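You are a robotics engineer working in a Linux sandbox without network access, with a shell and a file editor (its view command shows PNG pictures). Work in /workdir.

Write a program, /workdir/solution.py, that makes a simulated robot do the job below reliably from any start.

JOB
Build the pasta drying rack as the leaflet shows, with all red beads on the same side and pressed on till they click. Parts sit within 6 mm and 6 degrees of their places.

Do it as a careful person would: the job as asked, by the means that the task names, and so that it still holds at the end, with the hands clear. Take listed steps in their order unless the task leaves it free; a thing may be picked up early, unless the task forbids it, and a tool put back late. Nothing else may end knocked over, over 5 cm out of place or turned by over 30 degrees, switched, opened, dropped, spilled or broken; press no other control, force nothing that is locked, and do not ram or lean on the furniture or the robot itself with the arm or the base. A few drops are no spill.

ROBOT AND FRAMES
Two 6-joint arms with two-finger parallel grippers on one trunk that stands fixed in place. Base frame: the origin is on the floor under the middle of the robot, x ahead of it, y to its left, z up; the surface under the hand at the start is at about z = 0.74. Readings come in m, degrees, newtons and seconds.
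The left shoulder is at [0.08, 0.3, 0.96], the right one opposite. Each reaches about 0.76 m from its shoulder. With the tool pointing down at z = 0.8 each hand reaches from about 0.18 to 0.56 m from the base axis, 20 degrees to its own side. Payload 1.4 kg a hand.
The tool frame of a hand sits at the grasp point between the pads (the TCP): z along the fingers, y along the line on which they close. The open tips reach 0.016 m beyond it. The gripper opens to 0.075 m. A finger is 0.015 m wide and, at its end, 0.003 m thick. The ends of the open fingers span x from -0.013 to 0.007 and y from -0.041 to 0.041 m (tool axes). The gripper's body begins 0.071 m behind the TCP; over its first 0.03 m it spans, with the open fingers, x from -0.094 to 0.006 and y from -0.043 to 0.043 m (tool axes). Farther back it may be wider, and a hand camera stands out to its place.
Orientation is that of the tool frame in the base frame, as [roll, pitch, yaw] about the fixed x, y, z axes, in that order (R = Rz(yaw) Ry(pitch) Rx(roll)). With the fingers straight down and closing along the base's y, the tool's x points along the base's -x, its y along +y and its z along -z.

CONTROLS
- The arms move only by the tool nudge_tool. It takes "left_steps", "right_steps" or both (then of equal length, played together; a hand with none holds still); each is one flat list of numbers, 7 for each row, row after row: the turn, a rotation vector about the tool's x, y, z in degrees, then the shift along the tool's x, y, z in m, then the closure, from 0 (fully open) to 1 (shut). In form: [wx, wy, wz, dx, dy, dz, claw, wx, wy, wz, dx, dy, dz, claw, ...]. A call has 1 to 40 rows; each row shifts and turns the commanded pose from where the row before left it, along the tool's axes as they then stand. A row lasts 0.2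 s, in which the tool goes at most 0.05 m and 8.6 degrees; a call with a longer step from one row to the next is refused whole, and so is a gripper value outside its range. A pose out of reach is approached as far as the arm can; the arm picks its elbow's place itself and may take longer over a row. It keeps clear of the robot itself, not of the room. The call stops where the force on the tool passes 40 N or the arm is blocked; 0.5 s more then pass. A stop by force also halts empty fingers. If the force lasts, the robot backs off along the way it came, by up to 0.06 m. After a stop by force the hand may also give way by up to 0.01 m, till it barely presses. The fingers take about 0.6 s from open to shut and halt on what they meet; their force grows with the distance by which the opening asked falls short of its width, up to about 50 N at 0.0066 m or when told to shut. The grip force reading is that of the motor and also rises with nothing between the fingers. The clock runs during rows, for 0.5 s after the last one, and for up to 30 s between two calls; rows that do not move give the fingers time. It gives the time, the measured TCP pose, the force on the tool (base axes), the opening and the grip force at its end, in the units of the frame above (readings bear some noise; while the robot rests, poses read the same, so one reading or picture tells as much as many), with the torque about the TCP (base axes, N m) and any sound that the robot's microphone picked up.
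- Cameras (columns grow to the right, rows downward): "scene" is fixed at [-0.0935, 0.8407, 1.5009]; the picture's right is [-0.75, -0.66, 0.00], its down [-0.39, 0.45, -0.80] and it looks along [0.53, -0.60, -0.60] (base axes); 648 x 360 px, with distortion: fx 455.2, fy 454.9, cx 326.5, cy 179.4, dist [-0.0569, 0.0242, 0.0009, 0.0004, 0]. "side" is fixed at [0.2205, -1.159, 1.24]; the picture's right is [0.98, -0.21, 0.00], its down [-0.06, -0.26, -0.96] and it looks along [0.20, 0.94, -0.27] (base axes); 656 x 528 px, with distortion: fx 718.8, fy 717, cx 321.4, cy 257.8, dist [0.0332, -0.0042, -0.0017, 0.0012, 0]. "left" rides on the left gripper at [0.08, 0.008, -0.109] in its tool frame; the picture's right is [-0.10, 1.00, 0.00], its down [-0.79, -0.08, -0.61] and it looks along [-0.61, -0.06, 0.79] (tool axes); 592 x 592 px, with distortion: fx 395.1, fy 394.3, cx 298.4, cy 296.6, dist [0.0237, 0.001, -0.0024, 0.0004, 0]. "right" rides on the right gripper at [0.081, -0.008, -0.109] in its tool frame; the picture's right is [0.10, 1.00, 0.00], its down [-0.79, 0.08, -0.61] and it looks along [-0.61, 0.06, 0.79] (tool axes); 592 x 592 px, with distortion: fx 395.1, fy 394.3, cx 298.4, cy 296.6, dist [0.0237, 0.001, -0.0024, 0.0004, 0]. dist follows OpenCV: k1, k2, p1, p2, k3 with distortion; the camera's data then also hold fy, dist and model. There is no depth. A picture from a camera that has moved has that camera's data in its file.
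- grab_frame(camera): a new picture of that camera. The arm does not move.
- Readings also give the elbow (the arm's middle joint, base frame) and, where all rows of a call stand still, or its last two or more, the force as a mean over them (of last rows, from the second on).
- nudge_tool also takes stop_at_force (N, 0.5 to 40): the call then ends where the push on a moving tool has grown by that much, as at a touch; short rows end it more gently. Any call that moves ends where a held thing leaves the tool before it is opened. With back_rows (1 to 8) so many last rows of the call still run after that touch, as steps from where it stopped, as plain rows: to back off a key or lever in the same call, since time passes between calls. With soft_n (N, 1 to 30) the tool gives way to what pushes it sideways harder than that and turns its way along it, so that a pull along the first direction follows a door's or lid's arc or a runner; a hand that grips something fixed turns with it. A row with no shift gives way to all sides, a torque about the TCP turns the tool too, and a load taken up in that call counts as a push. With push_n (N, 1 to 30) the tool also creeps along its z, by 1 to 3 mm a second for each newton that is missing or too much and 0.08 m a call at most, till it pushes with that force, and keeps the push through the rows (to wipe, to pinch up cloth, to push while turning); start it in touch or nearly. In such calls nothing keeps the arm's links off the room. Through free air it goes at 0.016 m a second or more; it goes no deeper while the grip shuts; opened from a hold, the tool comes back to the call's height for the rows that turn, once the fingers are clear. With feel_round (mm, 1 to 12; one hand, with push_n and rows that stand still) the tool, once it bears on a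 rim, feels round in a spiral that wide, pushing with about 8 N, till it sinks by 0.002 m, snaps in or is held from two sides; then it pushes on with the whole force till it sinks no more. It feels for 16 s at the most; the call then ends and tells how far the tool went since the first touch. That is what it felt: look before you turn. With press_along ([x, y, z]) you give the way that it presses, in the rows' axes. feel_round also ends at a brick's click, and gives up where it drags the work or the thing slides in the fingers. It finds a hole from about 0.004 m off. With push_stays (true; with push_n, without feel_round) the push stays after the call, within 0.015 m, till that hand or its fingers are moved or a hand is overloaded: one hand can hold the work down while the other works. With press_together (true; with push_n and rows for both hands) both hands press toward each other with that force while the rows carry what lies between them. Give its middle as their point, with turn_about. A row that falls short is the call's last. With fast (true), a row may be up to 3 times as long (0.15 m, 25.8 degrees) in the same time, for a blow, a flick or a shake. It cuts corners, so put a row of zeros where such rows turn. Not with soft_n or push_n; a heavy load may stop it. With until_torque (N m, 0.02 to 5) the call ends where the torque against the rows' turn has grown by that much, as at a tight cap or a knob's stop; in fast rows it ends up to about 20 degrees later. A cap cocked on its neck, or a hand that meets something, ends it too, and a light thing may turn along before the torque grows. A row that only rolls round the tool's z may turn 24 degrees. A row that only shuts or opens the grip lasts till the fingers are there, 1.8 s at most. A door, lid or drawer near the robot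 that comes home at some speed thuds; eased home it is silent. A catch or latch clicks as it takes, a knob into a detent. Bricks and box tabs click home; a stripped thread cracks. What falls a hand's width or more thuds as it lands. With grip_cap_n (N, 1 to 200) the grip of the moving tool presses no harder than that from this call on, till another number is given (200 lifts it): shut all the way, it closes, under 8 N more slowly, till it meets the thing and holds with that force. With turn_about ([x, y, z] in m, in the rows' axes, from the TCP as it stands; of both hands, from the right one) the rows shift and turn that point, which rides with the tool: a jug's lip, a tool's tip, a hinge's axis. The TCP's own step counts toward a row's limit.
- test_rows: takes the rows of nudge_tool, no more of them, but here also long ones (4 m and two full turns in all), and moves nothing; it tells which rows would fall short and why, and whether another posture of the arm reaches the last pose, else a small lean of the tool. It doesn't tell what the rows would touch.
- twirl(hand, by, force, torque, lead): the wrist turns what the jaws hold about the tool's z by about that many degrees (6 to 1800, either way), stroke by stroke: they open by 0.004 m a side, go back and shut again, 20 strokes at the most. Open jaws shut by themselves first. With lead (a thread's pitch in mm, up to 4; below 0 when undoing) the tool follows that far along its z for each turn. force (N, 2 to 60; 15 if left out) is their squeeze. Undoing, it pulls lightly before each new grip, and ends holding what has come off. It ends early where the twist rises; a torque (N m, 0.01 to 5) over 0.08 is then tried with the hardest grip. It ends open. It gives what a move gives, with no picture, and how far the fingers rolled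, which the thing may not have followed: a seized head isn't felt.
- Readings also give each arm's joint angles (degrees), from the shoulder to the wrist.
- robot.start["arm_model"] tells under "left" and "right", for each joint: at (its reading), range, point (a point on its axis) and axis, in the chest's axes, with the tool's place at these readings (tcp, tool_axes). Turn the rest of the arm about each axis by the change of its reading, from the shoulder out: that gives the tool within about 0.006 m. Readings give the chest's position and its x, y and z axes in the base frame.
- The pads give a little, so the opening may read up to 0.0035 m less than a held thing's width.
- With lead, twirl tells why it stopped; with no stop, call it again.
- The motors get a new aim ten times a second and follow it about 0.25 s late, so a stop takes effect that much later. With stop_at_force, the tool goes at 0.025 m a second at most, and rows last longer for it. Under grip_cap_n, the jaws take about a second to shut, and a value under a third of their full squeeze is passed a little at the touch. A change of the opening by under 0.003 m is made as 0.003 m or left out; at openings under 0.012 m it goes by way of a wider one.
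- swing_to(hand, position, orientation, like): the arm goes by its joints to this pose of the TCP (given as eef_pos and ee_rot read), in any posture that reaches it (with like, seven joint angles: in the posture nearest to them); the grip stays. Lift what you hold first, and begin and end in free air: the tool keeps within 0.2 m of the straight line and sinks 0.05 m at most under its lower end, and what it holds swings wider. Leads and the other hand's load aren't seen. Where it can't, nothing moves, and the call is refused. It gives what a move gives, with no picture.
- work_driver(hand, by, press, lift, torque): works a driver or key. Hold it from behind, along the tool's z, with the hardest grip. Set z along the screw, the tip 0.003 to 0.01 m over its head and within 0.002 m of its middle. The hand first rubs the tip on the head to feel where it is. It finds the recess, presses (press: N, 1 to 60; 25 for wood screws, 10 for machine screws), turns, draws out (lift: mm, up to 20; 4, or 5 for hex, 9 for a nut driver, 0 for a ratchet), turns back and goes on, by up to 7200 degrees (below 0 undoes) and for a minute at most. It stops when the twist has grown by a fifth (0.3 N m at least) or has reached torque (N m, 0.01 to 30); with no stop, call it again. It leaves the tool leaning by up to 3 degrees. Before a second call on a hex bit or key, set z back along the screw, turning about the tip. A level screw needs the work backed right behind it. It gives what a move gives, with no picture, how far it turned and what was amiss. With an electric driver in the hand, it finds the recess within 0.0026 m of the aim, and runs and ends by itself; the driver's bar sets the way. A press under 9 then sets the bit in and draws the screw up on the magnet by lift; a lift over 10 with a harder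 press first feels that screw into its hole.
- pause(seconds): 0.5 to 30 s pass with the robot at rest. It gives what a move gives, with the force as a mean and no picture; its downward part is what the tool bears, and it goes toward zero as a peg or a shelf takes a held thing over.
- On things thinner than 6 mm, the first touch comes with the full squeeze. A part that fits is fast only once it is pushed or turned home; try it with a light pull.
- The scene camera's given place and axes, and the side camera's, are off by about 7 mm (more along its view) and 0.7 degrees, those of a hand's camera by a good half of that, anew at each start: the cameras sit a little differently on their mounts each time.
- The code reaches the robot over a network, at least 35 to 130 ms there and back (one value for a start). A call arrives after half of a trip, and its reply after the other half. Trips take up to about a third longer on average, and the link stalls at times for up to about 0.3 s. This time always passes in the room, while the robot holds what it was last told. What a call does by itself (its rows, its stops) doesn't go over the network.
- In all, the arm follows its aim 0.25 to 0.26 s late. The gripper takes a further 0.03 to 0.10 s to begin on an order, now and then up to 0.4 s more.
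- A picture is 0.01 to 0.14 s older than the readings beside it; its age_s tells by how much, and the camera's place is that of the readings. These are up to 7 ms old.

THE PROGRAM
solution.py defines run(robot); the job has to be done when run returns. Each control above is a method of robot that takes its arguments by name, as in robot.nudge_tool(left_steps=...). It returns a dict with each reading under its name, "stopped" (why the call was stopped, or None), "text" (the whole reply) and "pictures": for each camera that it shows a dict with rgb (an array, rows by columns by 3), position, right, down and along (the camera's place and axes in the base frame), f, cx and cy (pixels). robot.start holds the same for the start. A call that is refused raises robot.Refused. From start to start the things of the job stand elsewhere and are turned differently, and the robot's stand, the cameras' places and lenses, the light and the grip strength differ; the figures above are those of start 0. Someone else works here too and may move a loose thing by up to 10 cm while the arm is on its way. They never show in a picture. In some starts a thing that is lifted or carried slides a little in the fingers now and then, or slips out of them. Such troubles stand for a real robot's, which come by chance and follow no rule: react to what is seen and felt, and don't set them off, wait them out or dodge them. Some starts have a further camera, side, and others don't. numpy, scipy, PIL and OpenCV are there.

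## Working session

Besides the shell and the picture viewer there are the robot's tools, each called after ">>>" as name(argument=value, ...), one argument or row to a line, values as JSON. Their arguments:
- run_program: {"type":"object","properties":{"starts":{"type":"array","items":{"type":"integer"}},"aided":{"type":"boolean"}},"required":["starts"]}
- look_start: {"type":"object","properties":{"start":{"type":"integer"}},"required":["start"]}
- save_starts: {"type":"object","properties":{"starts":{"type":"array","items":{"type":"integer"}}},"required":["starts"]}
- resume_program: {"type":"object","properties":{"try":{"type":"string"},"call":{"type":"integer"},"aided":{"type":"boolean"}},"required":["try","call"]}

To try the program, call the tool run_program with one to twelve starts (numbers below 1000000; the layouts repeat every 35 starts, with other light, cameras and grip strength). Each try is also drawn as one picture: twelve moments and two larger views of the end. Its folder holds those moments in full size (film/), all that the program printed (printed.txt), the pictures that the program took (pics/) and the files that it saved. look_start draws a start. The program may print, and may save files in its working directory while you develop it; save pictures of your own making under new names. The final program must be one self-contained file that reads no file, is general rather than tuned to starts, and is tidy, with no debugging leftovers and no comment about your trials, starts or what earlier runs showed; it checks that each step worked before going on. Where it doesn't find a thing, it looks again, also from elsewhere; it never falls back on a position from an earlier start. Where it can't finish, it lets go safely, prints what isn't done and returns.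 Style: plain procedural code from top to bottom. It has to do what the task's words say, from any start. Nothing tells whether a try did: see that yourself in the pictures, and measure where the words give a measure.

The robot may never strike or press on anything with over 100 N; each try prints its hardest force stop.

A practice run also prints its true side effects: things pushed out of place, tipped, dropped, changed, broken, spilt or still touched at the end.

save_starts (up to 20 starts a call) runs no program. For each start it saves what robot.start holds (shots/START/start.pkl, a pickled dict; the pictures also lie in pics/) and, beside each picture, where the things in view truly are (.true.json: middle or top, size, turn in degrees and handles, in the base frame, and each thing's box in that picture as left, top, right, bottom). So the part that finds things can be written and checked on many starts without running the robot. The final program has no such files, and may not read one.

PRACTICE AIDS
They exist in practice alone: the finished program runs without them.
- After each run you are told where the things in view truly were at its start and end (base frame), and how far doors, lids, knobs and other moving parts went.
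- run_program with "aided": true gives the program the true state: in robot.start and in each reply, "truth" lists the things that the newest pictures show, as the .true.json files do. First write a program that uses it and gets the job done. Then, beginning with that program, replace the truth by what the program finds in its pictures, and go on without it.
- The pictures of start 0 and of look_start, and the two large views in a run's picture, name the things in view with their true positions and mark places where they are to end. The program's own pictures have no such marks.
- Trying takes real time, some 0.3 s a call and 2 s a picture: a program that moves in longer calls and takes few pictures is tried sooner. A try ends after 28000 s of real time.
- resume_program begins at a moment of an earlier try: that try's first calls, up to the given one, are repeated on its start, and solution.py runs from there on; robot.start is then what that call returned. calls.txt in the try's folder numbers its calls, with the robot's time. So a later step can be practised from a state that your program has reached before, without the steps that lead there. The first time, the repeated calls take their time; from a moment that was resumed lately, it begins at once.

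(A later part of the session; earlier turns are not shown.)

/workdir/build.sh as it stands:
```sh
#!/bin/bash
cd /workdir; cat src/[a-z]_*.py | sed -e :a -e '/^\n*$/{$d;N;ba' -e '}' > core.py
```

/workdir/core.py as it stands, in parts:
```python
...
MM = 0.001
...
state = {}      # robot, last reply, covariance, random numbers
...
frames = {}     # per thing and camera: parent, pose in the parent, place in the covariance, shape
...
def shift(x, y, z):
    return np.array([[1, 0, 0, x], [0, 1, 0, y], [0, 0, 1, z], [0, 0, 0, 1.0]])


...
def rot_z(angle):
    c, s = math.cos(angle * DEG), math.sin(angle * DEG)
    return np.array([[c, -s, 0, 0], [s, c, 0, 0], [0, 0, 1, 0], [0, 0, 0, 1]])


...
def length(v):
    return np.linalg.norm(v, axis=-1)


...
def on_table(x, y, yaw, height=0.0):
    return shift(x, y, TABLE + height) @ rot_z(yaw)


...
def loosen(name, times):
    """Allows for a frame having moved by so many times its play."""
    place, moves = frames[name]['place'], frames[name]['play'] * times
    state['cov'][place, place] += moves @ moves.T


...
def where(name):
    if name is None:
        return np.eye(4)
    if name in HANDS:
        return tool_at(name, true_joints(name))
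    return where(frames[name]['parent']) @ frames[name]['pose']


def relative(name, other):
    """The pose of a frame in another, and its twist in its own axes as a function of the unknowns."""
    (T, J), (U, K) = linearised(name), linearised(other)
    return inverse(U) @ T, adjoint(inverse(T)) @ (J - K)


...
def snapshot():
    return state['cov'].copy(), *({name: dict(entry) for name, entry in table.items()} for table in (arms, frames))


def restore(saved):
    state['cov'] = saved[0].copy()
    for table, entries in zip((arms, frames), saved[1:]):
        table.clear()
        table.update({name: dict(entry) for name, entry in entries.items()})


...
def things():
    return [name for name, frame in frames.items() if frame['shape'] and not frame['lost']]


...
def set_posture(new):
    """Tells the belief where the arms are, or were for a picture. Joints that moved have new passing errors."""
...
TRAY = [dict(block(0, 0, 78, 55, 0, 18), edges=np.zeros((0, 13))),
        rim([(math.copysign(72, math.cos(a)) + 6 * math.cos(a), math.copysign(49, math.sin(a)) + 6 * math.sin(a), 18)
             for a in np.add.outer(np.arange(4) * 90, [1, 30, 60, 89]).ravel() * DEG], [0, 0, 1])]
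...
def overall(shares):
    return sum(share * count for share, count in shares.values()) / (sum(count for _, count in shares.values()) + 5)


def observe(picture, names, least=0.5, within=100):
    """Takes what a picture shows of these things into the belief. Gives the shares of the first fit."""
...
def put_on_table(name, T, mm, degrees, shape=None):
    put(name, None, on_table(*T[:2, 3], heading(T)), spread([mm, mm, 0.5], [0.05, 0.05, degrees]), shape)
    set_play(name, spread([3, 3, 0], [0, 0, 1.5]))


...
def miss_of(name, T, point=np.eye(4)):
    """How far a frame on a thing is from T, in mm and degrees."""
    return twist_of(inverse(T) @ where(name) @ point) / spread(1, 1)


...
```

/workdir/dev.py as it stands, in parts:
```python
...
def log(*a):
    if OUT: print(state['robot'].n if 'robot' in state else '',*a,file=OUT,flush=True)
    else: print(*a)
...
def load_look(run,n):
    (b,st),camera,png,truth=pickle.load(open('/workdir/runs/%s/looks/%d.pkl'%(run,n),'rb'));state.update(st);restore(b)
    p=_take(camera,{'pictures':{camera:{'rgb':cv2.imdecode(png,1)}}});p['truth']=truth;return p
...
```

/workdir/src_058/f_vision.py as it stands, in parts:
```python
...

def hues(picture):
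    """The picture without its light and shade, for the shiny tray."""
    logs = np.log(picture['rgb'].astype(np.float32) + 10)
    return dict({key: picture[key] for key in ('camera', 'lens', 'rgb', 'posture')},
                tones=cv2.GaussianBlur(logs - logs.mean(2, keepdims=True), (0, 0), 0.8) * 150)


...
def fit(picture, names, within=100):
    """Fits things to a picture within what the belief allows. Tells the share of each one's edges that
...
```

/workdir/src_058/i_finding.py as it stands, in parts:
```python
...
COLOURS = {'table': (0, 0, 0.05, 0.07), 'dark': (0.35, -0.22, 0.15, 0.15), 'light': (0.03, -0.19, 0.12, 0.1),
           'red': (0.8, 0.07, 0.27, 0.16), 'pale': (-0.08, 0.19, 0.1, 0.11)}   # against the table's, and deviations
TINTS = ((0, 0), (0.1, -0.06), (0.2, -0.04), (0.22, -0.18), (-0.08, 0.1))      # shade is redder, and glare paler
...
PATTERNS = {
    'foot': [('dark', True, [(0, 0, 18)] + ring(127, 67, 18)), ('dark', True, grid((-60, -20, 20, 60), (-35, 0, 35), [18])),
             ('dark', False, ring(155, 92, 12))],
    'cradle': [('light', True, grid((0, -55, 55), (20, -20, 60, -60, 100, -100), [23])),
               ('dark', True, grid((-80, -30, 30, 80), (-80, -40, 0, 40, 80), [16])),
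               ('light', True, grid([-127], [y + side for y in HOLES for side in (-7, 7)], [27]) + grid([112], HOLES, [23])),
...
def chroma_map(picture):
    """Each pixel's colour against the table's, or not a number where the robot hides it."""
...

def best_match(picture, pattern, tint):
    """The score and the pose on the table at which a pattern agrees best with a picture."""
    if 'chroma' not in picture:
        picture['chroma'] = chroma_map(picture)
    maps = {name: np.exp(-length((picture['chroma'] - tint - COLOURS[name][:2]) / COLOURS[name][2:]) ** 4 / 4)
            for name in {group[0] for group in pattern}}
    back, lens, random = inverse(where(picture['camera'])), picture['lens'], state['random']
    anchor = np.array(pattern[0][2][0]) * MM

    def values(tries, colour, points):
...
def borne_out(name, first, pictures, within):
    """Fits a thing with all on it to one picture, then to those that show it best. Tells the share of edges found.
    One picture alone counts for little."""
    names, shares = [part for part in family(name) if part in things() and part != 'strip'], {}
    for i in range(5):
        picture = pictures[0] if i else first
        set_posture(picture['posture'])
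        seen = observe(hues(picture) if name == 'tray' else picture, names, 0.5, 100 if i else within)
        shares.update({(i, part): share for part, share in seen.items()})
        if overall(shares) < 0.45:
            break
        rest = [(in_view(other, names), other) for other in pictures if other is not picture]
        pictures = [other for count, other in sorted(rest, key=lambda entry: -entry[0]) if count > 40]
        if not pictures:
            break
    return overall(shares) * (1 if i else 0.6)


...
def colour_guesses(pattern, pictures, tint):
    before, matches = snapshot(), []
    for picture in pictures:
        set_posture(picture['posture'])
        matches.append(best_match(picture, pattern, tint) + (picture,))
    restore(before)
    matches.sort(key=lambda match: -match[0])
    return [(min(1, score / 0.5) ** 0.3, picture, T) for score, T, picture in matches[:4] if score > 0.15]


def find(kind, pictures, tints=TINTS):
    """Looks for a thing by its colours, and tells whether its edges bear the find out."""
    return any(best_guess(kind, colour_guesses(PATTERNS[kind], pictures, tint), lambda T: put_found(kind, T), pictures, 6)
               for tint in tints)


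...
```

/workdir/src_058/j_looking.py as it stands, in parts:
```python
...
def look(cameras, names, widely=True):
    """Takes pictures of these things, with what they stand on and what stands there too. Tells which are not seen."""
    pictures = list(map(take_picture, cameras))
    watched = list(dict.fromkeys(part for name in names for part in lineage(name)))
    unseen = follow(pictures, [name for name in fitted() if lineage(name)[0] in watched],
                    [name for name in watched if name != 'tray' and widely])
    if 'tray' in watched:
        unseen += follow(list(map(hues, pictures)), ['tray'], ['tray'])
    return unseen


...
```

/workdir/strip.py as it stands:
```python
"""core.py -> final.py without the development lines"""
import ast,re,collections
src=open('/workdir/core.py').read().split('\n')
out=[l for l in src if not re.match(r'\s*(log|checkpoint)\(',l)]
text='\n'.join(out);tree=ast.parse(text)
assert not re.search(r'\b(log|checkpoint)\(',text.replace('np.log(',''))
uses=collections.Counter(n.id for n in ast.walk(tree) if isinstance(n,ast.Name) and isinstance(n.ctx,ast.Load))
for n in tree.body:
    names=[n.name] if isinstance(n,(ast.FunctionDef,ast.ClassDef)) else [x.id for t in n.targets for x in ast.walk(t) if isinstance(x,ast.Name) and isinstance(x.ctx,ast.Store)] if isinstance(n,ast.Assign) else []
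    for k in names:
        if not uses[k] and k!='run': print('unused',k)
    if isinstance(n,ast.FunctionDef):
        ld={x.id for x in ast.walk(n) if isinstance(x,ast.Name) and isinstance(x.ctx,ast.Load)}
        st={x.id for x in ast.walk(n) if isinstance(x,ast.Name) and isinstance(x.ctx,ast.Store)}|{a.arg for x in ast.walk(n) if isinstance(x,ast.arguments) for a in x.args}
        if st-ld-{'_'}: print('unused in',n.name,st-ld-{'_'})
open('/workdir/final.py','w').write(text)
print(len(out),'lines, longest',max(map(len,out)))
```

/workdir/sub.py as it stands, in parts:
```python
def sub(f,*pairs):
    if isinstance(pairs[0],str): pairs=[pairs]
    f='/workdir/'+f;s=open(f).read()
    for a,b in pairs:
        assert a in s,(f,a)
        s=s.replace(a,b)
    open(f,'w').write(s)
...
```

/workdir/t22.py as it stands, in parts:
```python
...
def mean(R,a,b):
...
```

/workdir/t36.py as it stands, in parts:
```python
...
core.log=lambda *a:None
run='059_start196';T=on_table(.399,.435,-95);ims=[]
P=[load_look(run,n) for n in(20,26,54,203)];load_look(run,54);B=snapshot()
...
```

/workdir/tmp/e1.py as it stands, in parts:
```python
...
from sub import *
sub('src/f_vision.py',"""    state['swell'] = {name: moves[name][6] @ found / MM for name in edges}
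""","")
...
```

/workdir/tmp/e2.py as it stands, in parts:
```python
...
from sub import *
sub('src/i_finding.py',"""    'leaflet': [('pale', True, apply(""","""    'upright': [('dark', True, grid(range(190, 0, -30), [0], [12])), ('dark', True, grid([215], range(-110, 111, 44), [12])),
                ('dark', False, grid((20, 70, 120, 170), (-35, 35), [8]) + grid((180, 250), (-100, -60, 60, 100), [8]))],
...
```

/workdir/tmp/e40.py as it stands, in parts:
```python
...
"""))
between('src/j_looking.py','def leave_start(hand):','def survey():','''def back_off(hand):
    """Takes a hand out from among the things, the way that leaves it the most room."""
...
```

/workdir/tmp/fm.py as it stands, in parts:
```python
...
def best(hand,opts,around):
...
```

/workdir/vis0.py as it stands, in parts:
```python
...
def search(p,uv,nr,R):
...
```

View /workdir/tmp/m.png

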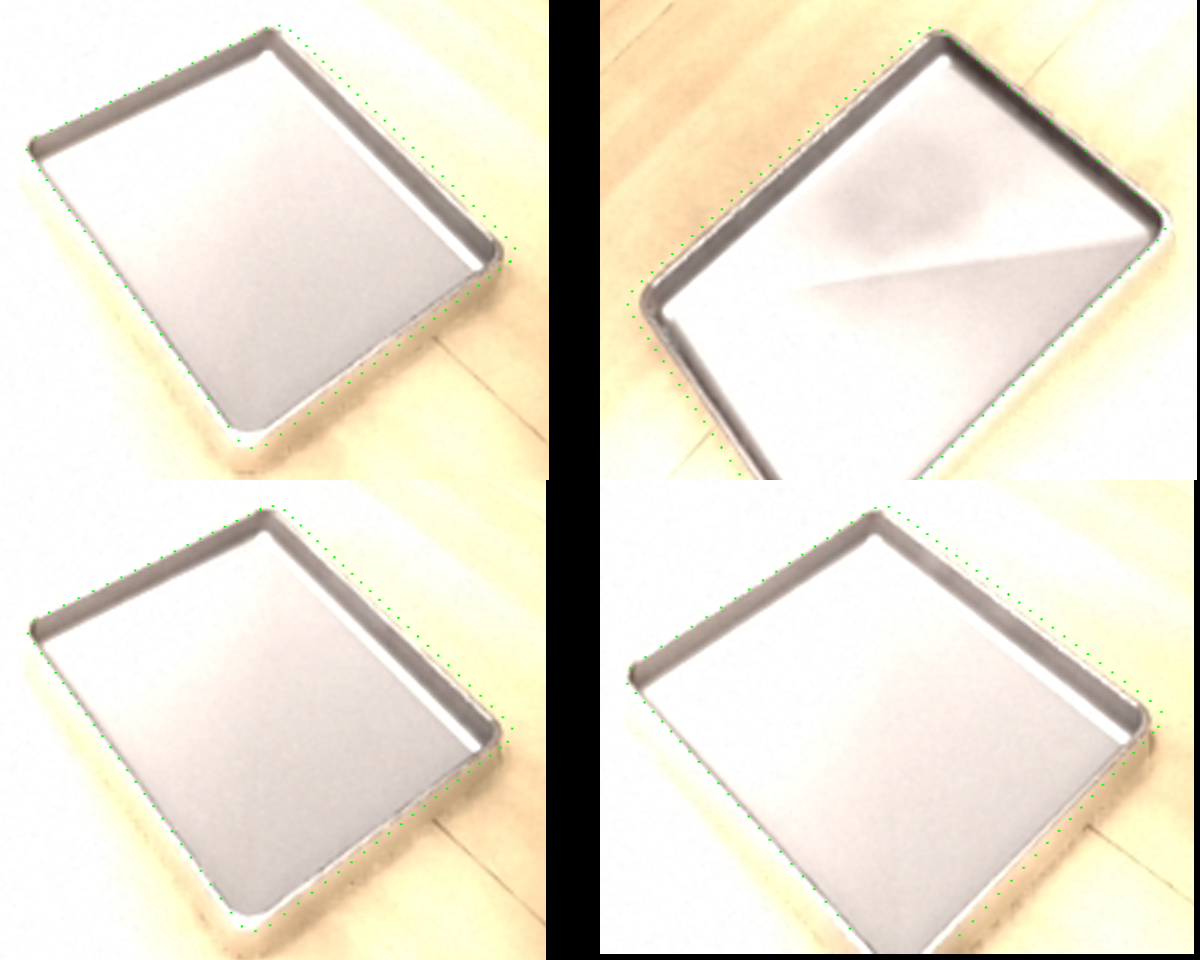

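```bash
cd /workdir && cat > t37.py <<'E'
from dev import *
core.log=lambda *a:None
run='059_start196';T=on_table(.399,.435,-95)
ns=[n for n in(18,20,22,26,52,54,56,191,193,201,203) if os.path.exists('runs/%s/looks/%d.pkl'%(run,n))]
P=[load_look(run,n) for n in ns];load_look(run,54);B=snapshot()
K={'x':np.array([[0,1,0],[1,1,1],[0,1,0]],np.uint8),'s':np.ones((3,3),np.uint8),'e5':cv2.getStructuringElement(cv2.MORPH_ELLIPSE,(5,5))}
def mk(k,g,cap):
    def f(p):
        t=np.log(cv2.erode(p['rgb'][...,1],K[k]).clip(cap,255).astype(np.float32)+10)[...,None].repeat(3,2)*g
        return dict({key:p[key] for key in('camera','lens','rgb','posture')},tones=t)
    return f
for a in(('x',100,0),('s',100,0),('e5',100,0),('s',200,200),('e5',200,200)):
    H=mk(*a);out=[]
    for n,p in zip(ns,P):
        r=[];h=H(p)
        for U in(T@shift(.006,-.005,0)@rot_z(3),T@shift(.023,.023,0)@rot_z(90),T@shift(-.023,-.023,0)@rot_z(90),T@shift(.023,-.023,0)@rot_z(90),T@shift(-.023,.023,0)@rot_z(90)):
            restore(B);set_posture(p['posture']);put_on_table('tray',U,15,5,TRAY);sh=observe(h,['tray'],.5,100)
            r.append((overall(sh),length((where('tray')-T)[:2,3])/MM))
        out.append('%.2f(%d)/%.2f'%(*r[0],max(x[0] for x in r[1:])))
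    print(a,*out)
E
python t37.py
```

```text
('x', 100, 0) 0.55(15)/0.55 0.43(7)/0.41 0.77(1)/0.74 0.70(1)/0.41 0.45(7)/0.49 0.43(7)/0.00 0.75(1)/0.70 0.61(3)/0.66 0.00(7)/0.00 0.72(9)/0.49 0.43(7)/0.43
('s', 100, 0) 0.54(15)/0.54 0.43(7)/0.00 0.83(1)/0.75 0.76(0)/0.00 0.46(7)/0.49 0.48(14)/0.00 0.49(0)/0.68 0.63(3)/0.68 0.00(7)/0.00 0.72(10)/0.47 0.47(20)/0.43
('e5', 100, 0) 0.56(15)/0.50 0.58(14)/0.40 0.81(2)/0.75 0.62(1)/0.41 0.73(2)/0.50 0.64(14)/0.00 0.54(0)/0.69 0.67(2)/0.65 0.63(15)/0.00 0.45(13)/0.49 0.41(7)/0.42
('s', 200, 200) 0.50(4)/0.48 0.43(7)/0.40 0.80(3)/0.67 0.69(0)/0.00 0.63(2)/0.52 0.48(15)/0.00 0.81(3)/0.65 0.48(20)/0.00 0.52(4)/0.00 0.60(10)/0.45 0.49(21)/0.42
('e5', 200, 200) 0.66(4)/0.53 0.55(15)/0.00 0.73(4)/0.65 0.46(7)/0.42 0.70(3)/0.45 0.55(15)/0.00 0.72(4)/0.61 0.47(21)/0.46 0.77(4)/0.00 0.43(7)/0.49 0.52(21)/0.42
```

```bash
cd /workdir && cat > t38.py <<'E'
from dev import *
core.log=lambda *a:None
run='059_start196';T=on_table(.399,.435,-95)
ns=[n for n in(18,20,22,26,52,54,56,191,193,201,203) if os.path.exists('runs/%s/looks/%d.pkl'%(run,n))]
P=[load_look(run,n) for n in ns];load_look(run,54);B=snapshot()
def mk(k,th,b):
    def f(p):
        rgb=p['rgb'].astype(np.float32)
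        grey=((rgb[...,1]<th)&(rgb[...,2]>rgb[...,0]*b)).astype(np.uint8)
        m=np.zeros_like(grey)
        for c in cv2.findContours(cv2.dilate(grey,cv2.getStructuringElement(cv2.MORPH_ELLIPSE,(k,k))),cv2.RETR_EXTERNAL,cv2.CHAIN_APPROX_SIMPLE)[0]:
            cv2.fillConvexPoly(m,cv2.convexHull(c),1)
        return dict({key:p[key] for key in('camera','lens','rgb','posture')},tones=m[...,None].repeat(3,2).astype(np.float32)*30)
    return f
for a in((1,245,.8),(3,245,.8),(3,235,.8),(3,235,.75),(3,245,.85),(5,235,.8)):
    H=mk(*a);out=[];ims=[]
    for n,p in zip(ns,P):
        r=[];h=H(p)
        for U in(T@shift(.006,-.005,0)@rot_z(3),T@shift(.023,.023,0)@rot_z(90),T@shift(-.023,-.023,0)@rot_z(90),T@shift(.023,-.023,0)@rot_z(90),T@shift(-.023,.023,0)@rot_z(90)):
            restore(B);set_posture(p['posture']);put_on_table('tray',U,15,5,TRAY);sh=observe(h,['tray'],.5,100)
            r.append((overall(sh),length((where('tray')-T)[:2,3])/MM))
        out.append('%.2f(%d)/%.2f'%(*r[0],max(x[0] for x in r[1:])))
        ims.append(cv2.resize((p['rgb'][:,:,::-1]*(1-h['tones']/30*[0,.4,.6])).astype(np.uint8)[::-1,::-1],(250,250),interpolation=cv2.INTER_AREA))
    print(a,*out)
    if a==(3,235,.8): cv2.imwrite('tmp/m.png',np.vstack([np.hstack(ims[:5]),np.hstack(ims[5:10])]))
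E
python t38.py
```

```text
(1, 245, 0.8) 0.57(4)/0.57 0.63(1)/0.00 0.73(3)/0.65 0.76(1)/0.00 0.59(4)/0.46 0.77(2)/0.00 0.74(2)/0.56 0.64(2)/0.61 0.61(3)/0.00 0.55(6)/0.43 0.60(3)/0.47
(3, 245, 0.8) 0.82(6)/0.59 0.78(6)/0.00 0.78(4)/0.64 0.43(7)/0.00 0.92(7)/0.48 0.70(5)/0.00 0.67(3)/0.57 0.62(4)/0.57 0.51(6)/0.40 0.40(7)/0.00 0.72(5)/0.40
(3, 235, 0.8) 0.65(5)/0.59 0.88(4)/0.00 0.78(3)/0.64 0.71(0)/0.00 0.90(4)/0.47 0.83(5)/0.00 0.77(2)/0.64 0.76(3)/0.60 0.61(5)/0.00 0.43(7)/0.00 0.75(5)/0.47
(3, 235, 0.75) 0.52(7)/0.58 0.82(6)/0.00 0.72(3)/0.66 0.00(7)/0.00 0.88(7)/0.47 0.66(6)/0.00 0.68(4)/0.60 0.57(4)/0.59 0.48(7)/0.00 0.00(7)/0.00 0.70(7)/0.46
(3, 245, 0.85) 0.85(4)/0.59 0.82(4)/0.00 0.69(3)/0.65 0.70(2)/0.00 0.92(4)/0.45 0.81(4)/0.00 0.81(1)/0.63 0.66(3)/0.57 0.63(4)/0.00 0.40(7)/0.00 0.79(4)/0.45
(5, 235, 0.8) 0.73(8)/0.57 0.45(7)/0.00 0.71(5)/0.63 0.48(1)/0.00 0.75(8)/0.42 0.42(7)/0.00 0.70(4)/0.61 0.57(4)/0.59 0.69(8)/0.00 0.43(7)/0.00 0.43(7)/0.00
```

View /workdir/tmp/m.png

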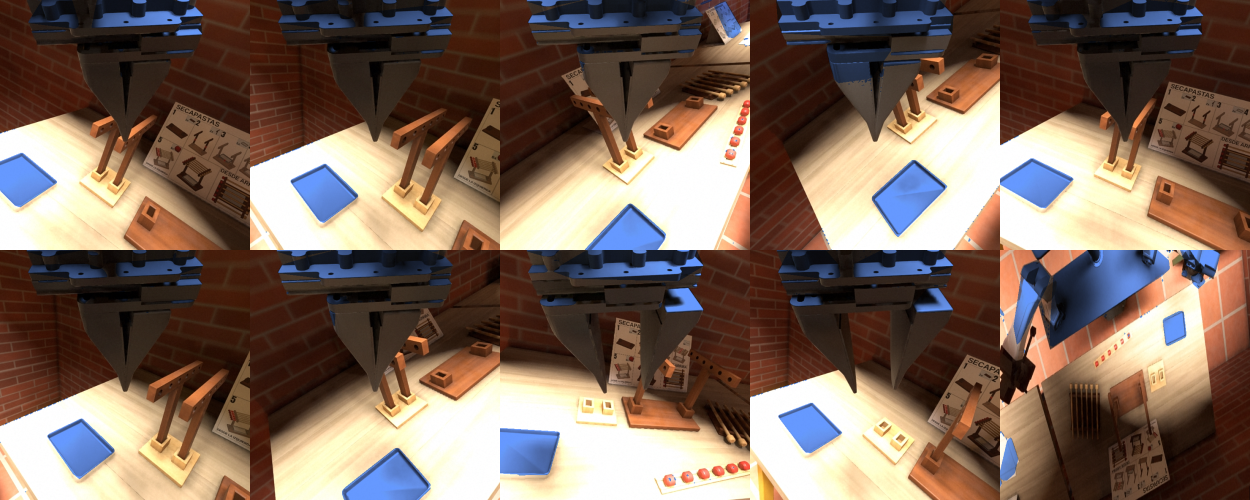

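```bash
cd /workdir && python - <<'E'
from sub import sub
sub('src/f_vision.py','''def hues(picture):
    """The picture without its light and shade, for the shiny tray."""
    logs = np.log(picture['rgb'].astype(np.float32) + 10)
    return dict({key: picture[key] for key in ('camera', 'lens', 'rgb', 'posture')},
                tones=cv2.GaussianBlur(logs - logs.mean(2, keepdims=True), (0, 0), 0.8) * 150)
''','''def repainted(picture, **maps):
    return {key: picture[key] for key in ('camera', 'lens', 'rgb', 'posture')} | maps


def hues(picture):
    """The picture without its light and shade."""
    logs = np.log(picture['rgb'].astype(np.float32) + 10)
    return repainted(picture, tones=cv2.GaussianBlur(logs - logs.mean(2, keepdims=True), (0, 0), 0.8) * 150)
''')
sub('src/i_finding.py','''def best_match(picture, pattern, tint):
''','''def glaring(picture):
    return (picture['rgb'][..., 0] > 250).mean() > 0.15


def silhouettes(picture):
    """The grey things alone, filled in. Glare leaves the table no colour and eats into outlines, so they are widened."""
    chroma, rgb = chroma_map(picture), picture['rgb']
    grey = (rgb[..., 1] < 245) & (rgb[..., 2] > rgb[..., 0] * 0.75) & (chroma[..., 1] - chroma[..., 0] > 0.2)
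    grey = cv2.dilate(grey.astype(np.uint8), cv2.getStructuringElement(cv2.MORPH_CROSS, (3, 3)))
    for contour in cv2.findContours(grey, cv2.RETR_EXTERNAL, cv2.CHAIN_APPROX_SIMPLE)[0]:
        cv2.fillConvexPoly(grey, cv2.convexHull(contour), 1)
    return repainted(picture, tones=grey[..., None] * np.float32([30, 30, 30]),
                     chroma=np.where(np.isnan(chroma), np.nan, grey[..., None] * COLOURS['pale'][:2]))


def tray_view(picture):
    """The picture as it shows the shiny tray best."""
    if not glaring(picture):
        return hues(picture)
    return max(hues(picture), silhouettes(picture), key=lambda view: overall(fit(view, ['tray'])[0]))


def best_match(picture, pattern, tint):
''')
sub('src/i_finding.py',"observe(hues(picture) if name == 'tray'","observe(tray_view(picture) if name == 'tray'")
sub('src/i_finding.py','''        matches.append(best_match(picture, pattern, tint) + (picture,))
''','''        matches.append(best_match(picture, pattern, tint) + (picture,))
        if pattern is PATTERNS['tray'] and glaring(picture):
            matches.append(best_match(silhouettes(picture), pattern, TINTS[0]) + (picture,))
''')
sub('src/j_looking.py',"list(map(hues, pictures))","list(map(tray_view, pictures))")
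E
./build.sh && cat > t39.py <<'E'
from dev import *
import glob
L=[];core.log=lambda *a:L.append(a)
run='059_start196';T=on_table(.399,.435,-95)
ns=[0,2,4,6,8,10,12,16,18,20,22,24,26];P=[load_look(run,n) for n in ns]
for n,p in zip(ns,P): p['lens']=state['lenses'][p['camera'].split()[0]]
for k in(20,22,26):
    for seed in range(2):
        load_look(run,k);state['random']=np.random.default_rng(seed);L.clear();t=time.time()
        ok=find('tray',P[:ns.index(k)+1],TINTS[:1]);print(k,ok,L[-1][2],(miss_of('tray',T).round(1) if ok else ''),'%.1fs'%(time.time()-t))
# how often do other starts' pictures count as glaring?
out=[]
for d in sorted(glob.glob('runs/05[368]_start*')):
    F=sorted(glob.glob(d+'/pics/*.png'))[:60:2];f=[(cv2.imread(x)[...,2]>250).mean() for x in F]
    if f and max(f)>.15: out.append('%s:%d/%d'%(d[-3:],sum(x>.15 for x in f),len(f)))
print(out)
E
python t39.py
```

```text
20 True 0.72 [   6.    -1.6    0.1   -0.     0.  -179.9] 3.5s
20 True 0.71 [ 6.  -1.6  0.1  0.   0.   0. ] 3.1s
22 True 0.74 [ 4.9 -2.8  0.   0.   0.   0.2] 3.0s
22 True 0.74 [ 4.8 -2.5  0.   0.   0.   0.1] 2.9s
26 True 0.73 [   4.9   -1.5   -0.    -0.     0.  -179.7] 3.0s
26 True 0.73 [   5.1   -1.3   -0.    -0.     0.  -179.7] 3.6s
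['165:1/30', '176:6/30', '177:1/30', '180:8/30', '194:1/30', '196:12/30', '198:5/30', '199:1/30']
```

```bash
cd /workdir && cat > t40.py <<'E'
from dev import *
import glob,re
core.log=lambda *a:None
t0=time.time();n_all=0;rows=[]
for f in sorted(glob.glob('runs/0[45]*/out.txt'),reverse=True):
    run=f.split('/')[1]
    if run.startswith('059'): continue
    for n in sorted({int(l.split()[0]) for l in open(f) if re.search(r'look \w+ .*tray:',l)}):
        if not os.path.exists('runs/%s/looks/%d.pkl'%(run,n)) or time.time()-t0>200: continue
        try: p=load_look(run,n)
        except Exception: continue
        n_all+=1
        if not glaring(p) or 'tray' not in things(): continue
        loosen('tray',.05);B=snapshot();r=[]
        for v in(hues(p),silhouettes(p)):
            restore(B);sh=observe(v,['tray']);r.append((overall(sh),relative('tray',p['camera'])[0]))
        rows.append((run[:3]+'.'+run[9:],n,str(frames['tray']['parent'])[0],r[0][0],r[1][0],length((r[0][1]-r[1][1])[:3,3])/MM))
print(n_all,len(rows),'silhouette wins',sum(r[4]>r[3] for r in rows))
for r in rows:
    if r[4]>r[3]-.03: print('%s:%d %s hue %.2f sil %.2f diff %.1f'%r)
E
python t40.py | head -40
```

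```text
785 26 silhouette wins 1
044.131:132 l hue 0.00 sil 0.00 diff 0.0
040.48:138 N hue 0.00 sil 0.46 diff 0.0
040.23:125 l hue 0.00 sil 0.00 diff 0.0
```

```bash
cd /workdir && ./build.sh && python strip.py && cp final.py solution.py && cp final.py final_060.py && rm -rf src_060 && cp -r src src_060 && diff final_058.py solution.py; python -c "import solution"
```

```text
2457 lines, longest 138
577a578,581
> def repainted(picture, **maps):
>     return {key: picture[key] for key in ('camera', 'lens', 'rgb', 'posture')} | maps
> 
> 
579c583
<     """The picture without its light and shade, for the shiny tray."""
---
>     """The picture without its light and shade."""
581,582c585
<     return dict({key: picture[key] for key in ('camera', 'lens', 'rgb', 'posture')},
<                 tones=cv2.GaussianBlur(logs - logs.mean(2, keepdims=True), (0, 0), 0.8) * 150)
---
>     return repainted(picture, tones=cv2.GaussianBlur(logs - logs.mean(2, keepdims=True), (0, 0), 0.8) * 150)
1064a1068,1089
> def glaring(picture):
>     return (picture['rgb'][..., 0] > 250).mean() > 0.15
> 
> 
> def silhouettes(picture):
>     """The grey things alone, filled in. Glare leaves the table no colour and eats into outlines, so they are widened."""
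>     chroma, rgb = chroma_map(picture), picture['rgb']
>     grey = (rgb[..., 1] < 245) & (rgb[..., 2] > rgb[..., 0] * 0.75) & (chroma[..., 1] - chroma[..., 0] > 0.2)
>     grey = cv2.dilate(grey.astype(np.uint8), cv2.getStructuringElement(cv2.MORPH_CROSS, (3, 3)))
>     for contour in cv2.findContours(grey, cv2.RETR_EXTERNAL, cv2.CHAIN_APPROX_SIMPLE)[0]:
>         cv2.fillConvexPoly(grey, cv2.convexHull(contour), 1)
>     return repainted(picture, tones=grey[..., None] * np.float32([30, 30, 30]),
>                      chroma=np.where(np.isnan(chroma), np.nan, grey[..., None] * COLOURS['pale'][:2]))
> 
> 
> def tray_view(picture):
>     """The picture as it shows the shiny tray best."""
>     if not glaring(picture):
>         return hues(picture)
>     return max(hues(picture), silhouettes(picture), key=lambda view: overall(fit(view, ['tray'])[0]))
> 
> 
1164c1189
<         seen = observe(hues(picture) if name == 'tray' else picture, names, 0.5, 100 if i else within)
---
>         seen = observe(tray_view(picture) if name == 'tray' else picture, names, 0.5, 100 if i else within)
1196a1222,1223
>         if pattern is PATTERNS['tray'] and glaring(picture):
>             matches.append(best_match(silhouettes(picture), pattern, TINTS[0]) + (picture,))
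1266c1293
<         unseen += follow(list(map(hues, pictures)), ['tray'], ['tray'])
---
>         unseen += follow(list(map(tray_view, pictures)), ['tray'], ['tray'])
```

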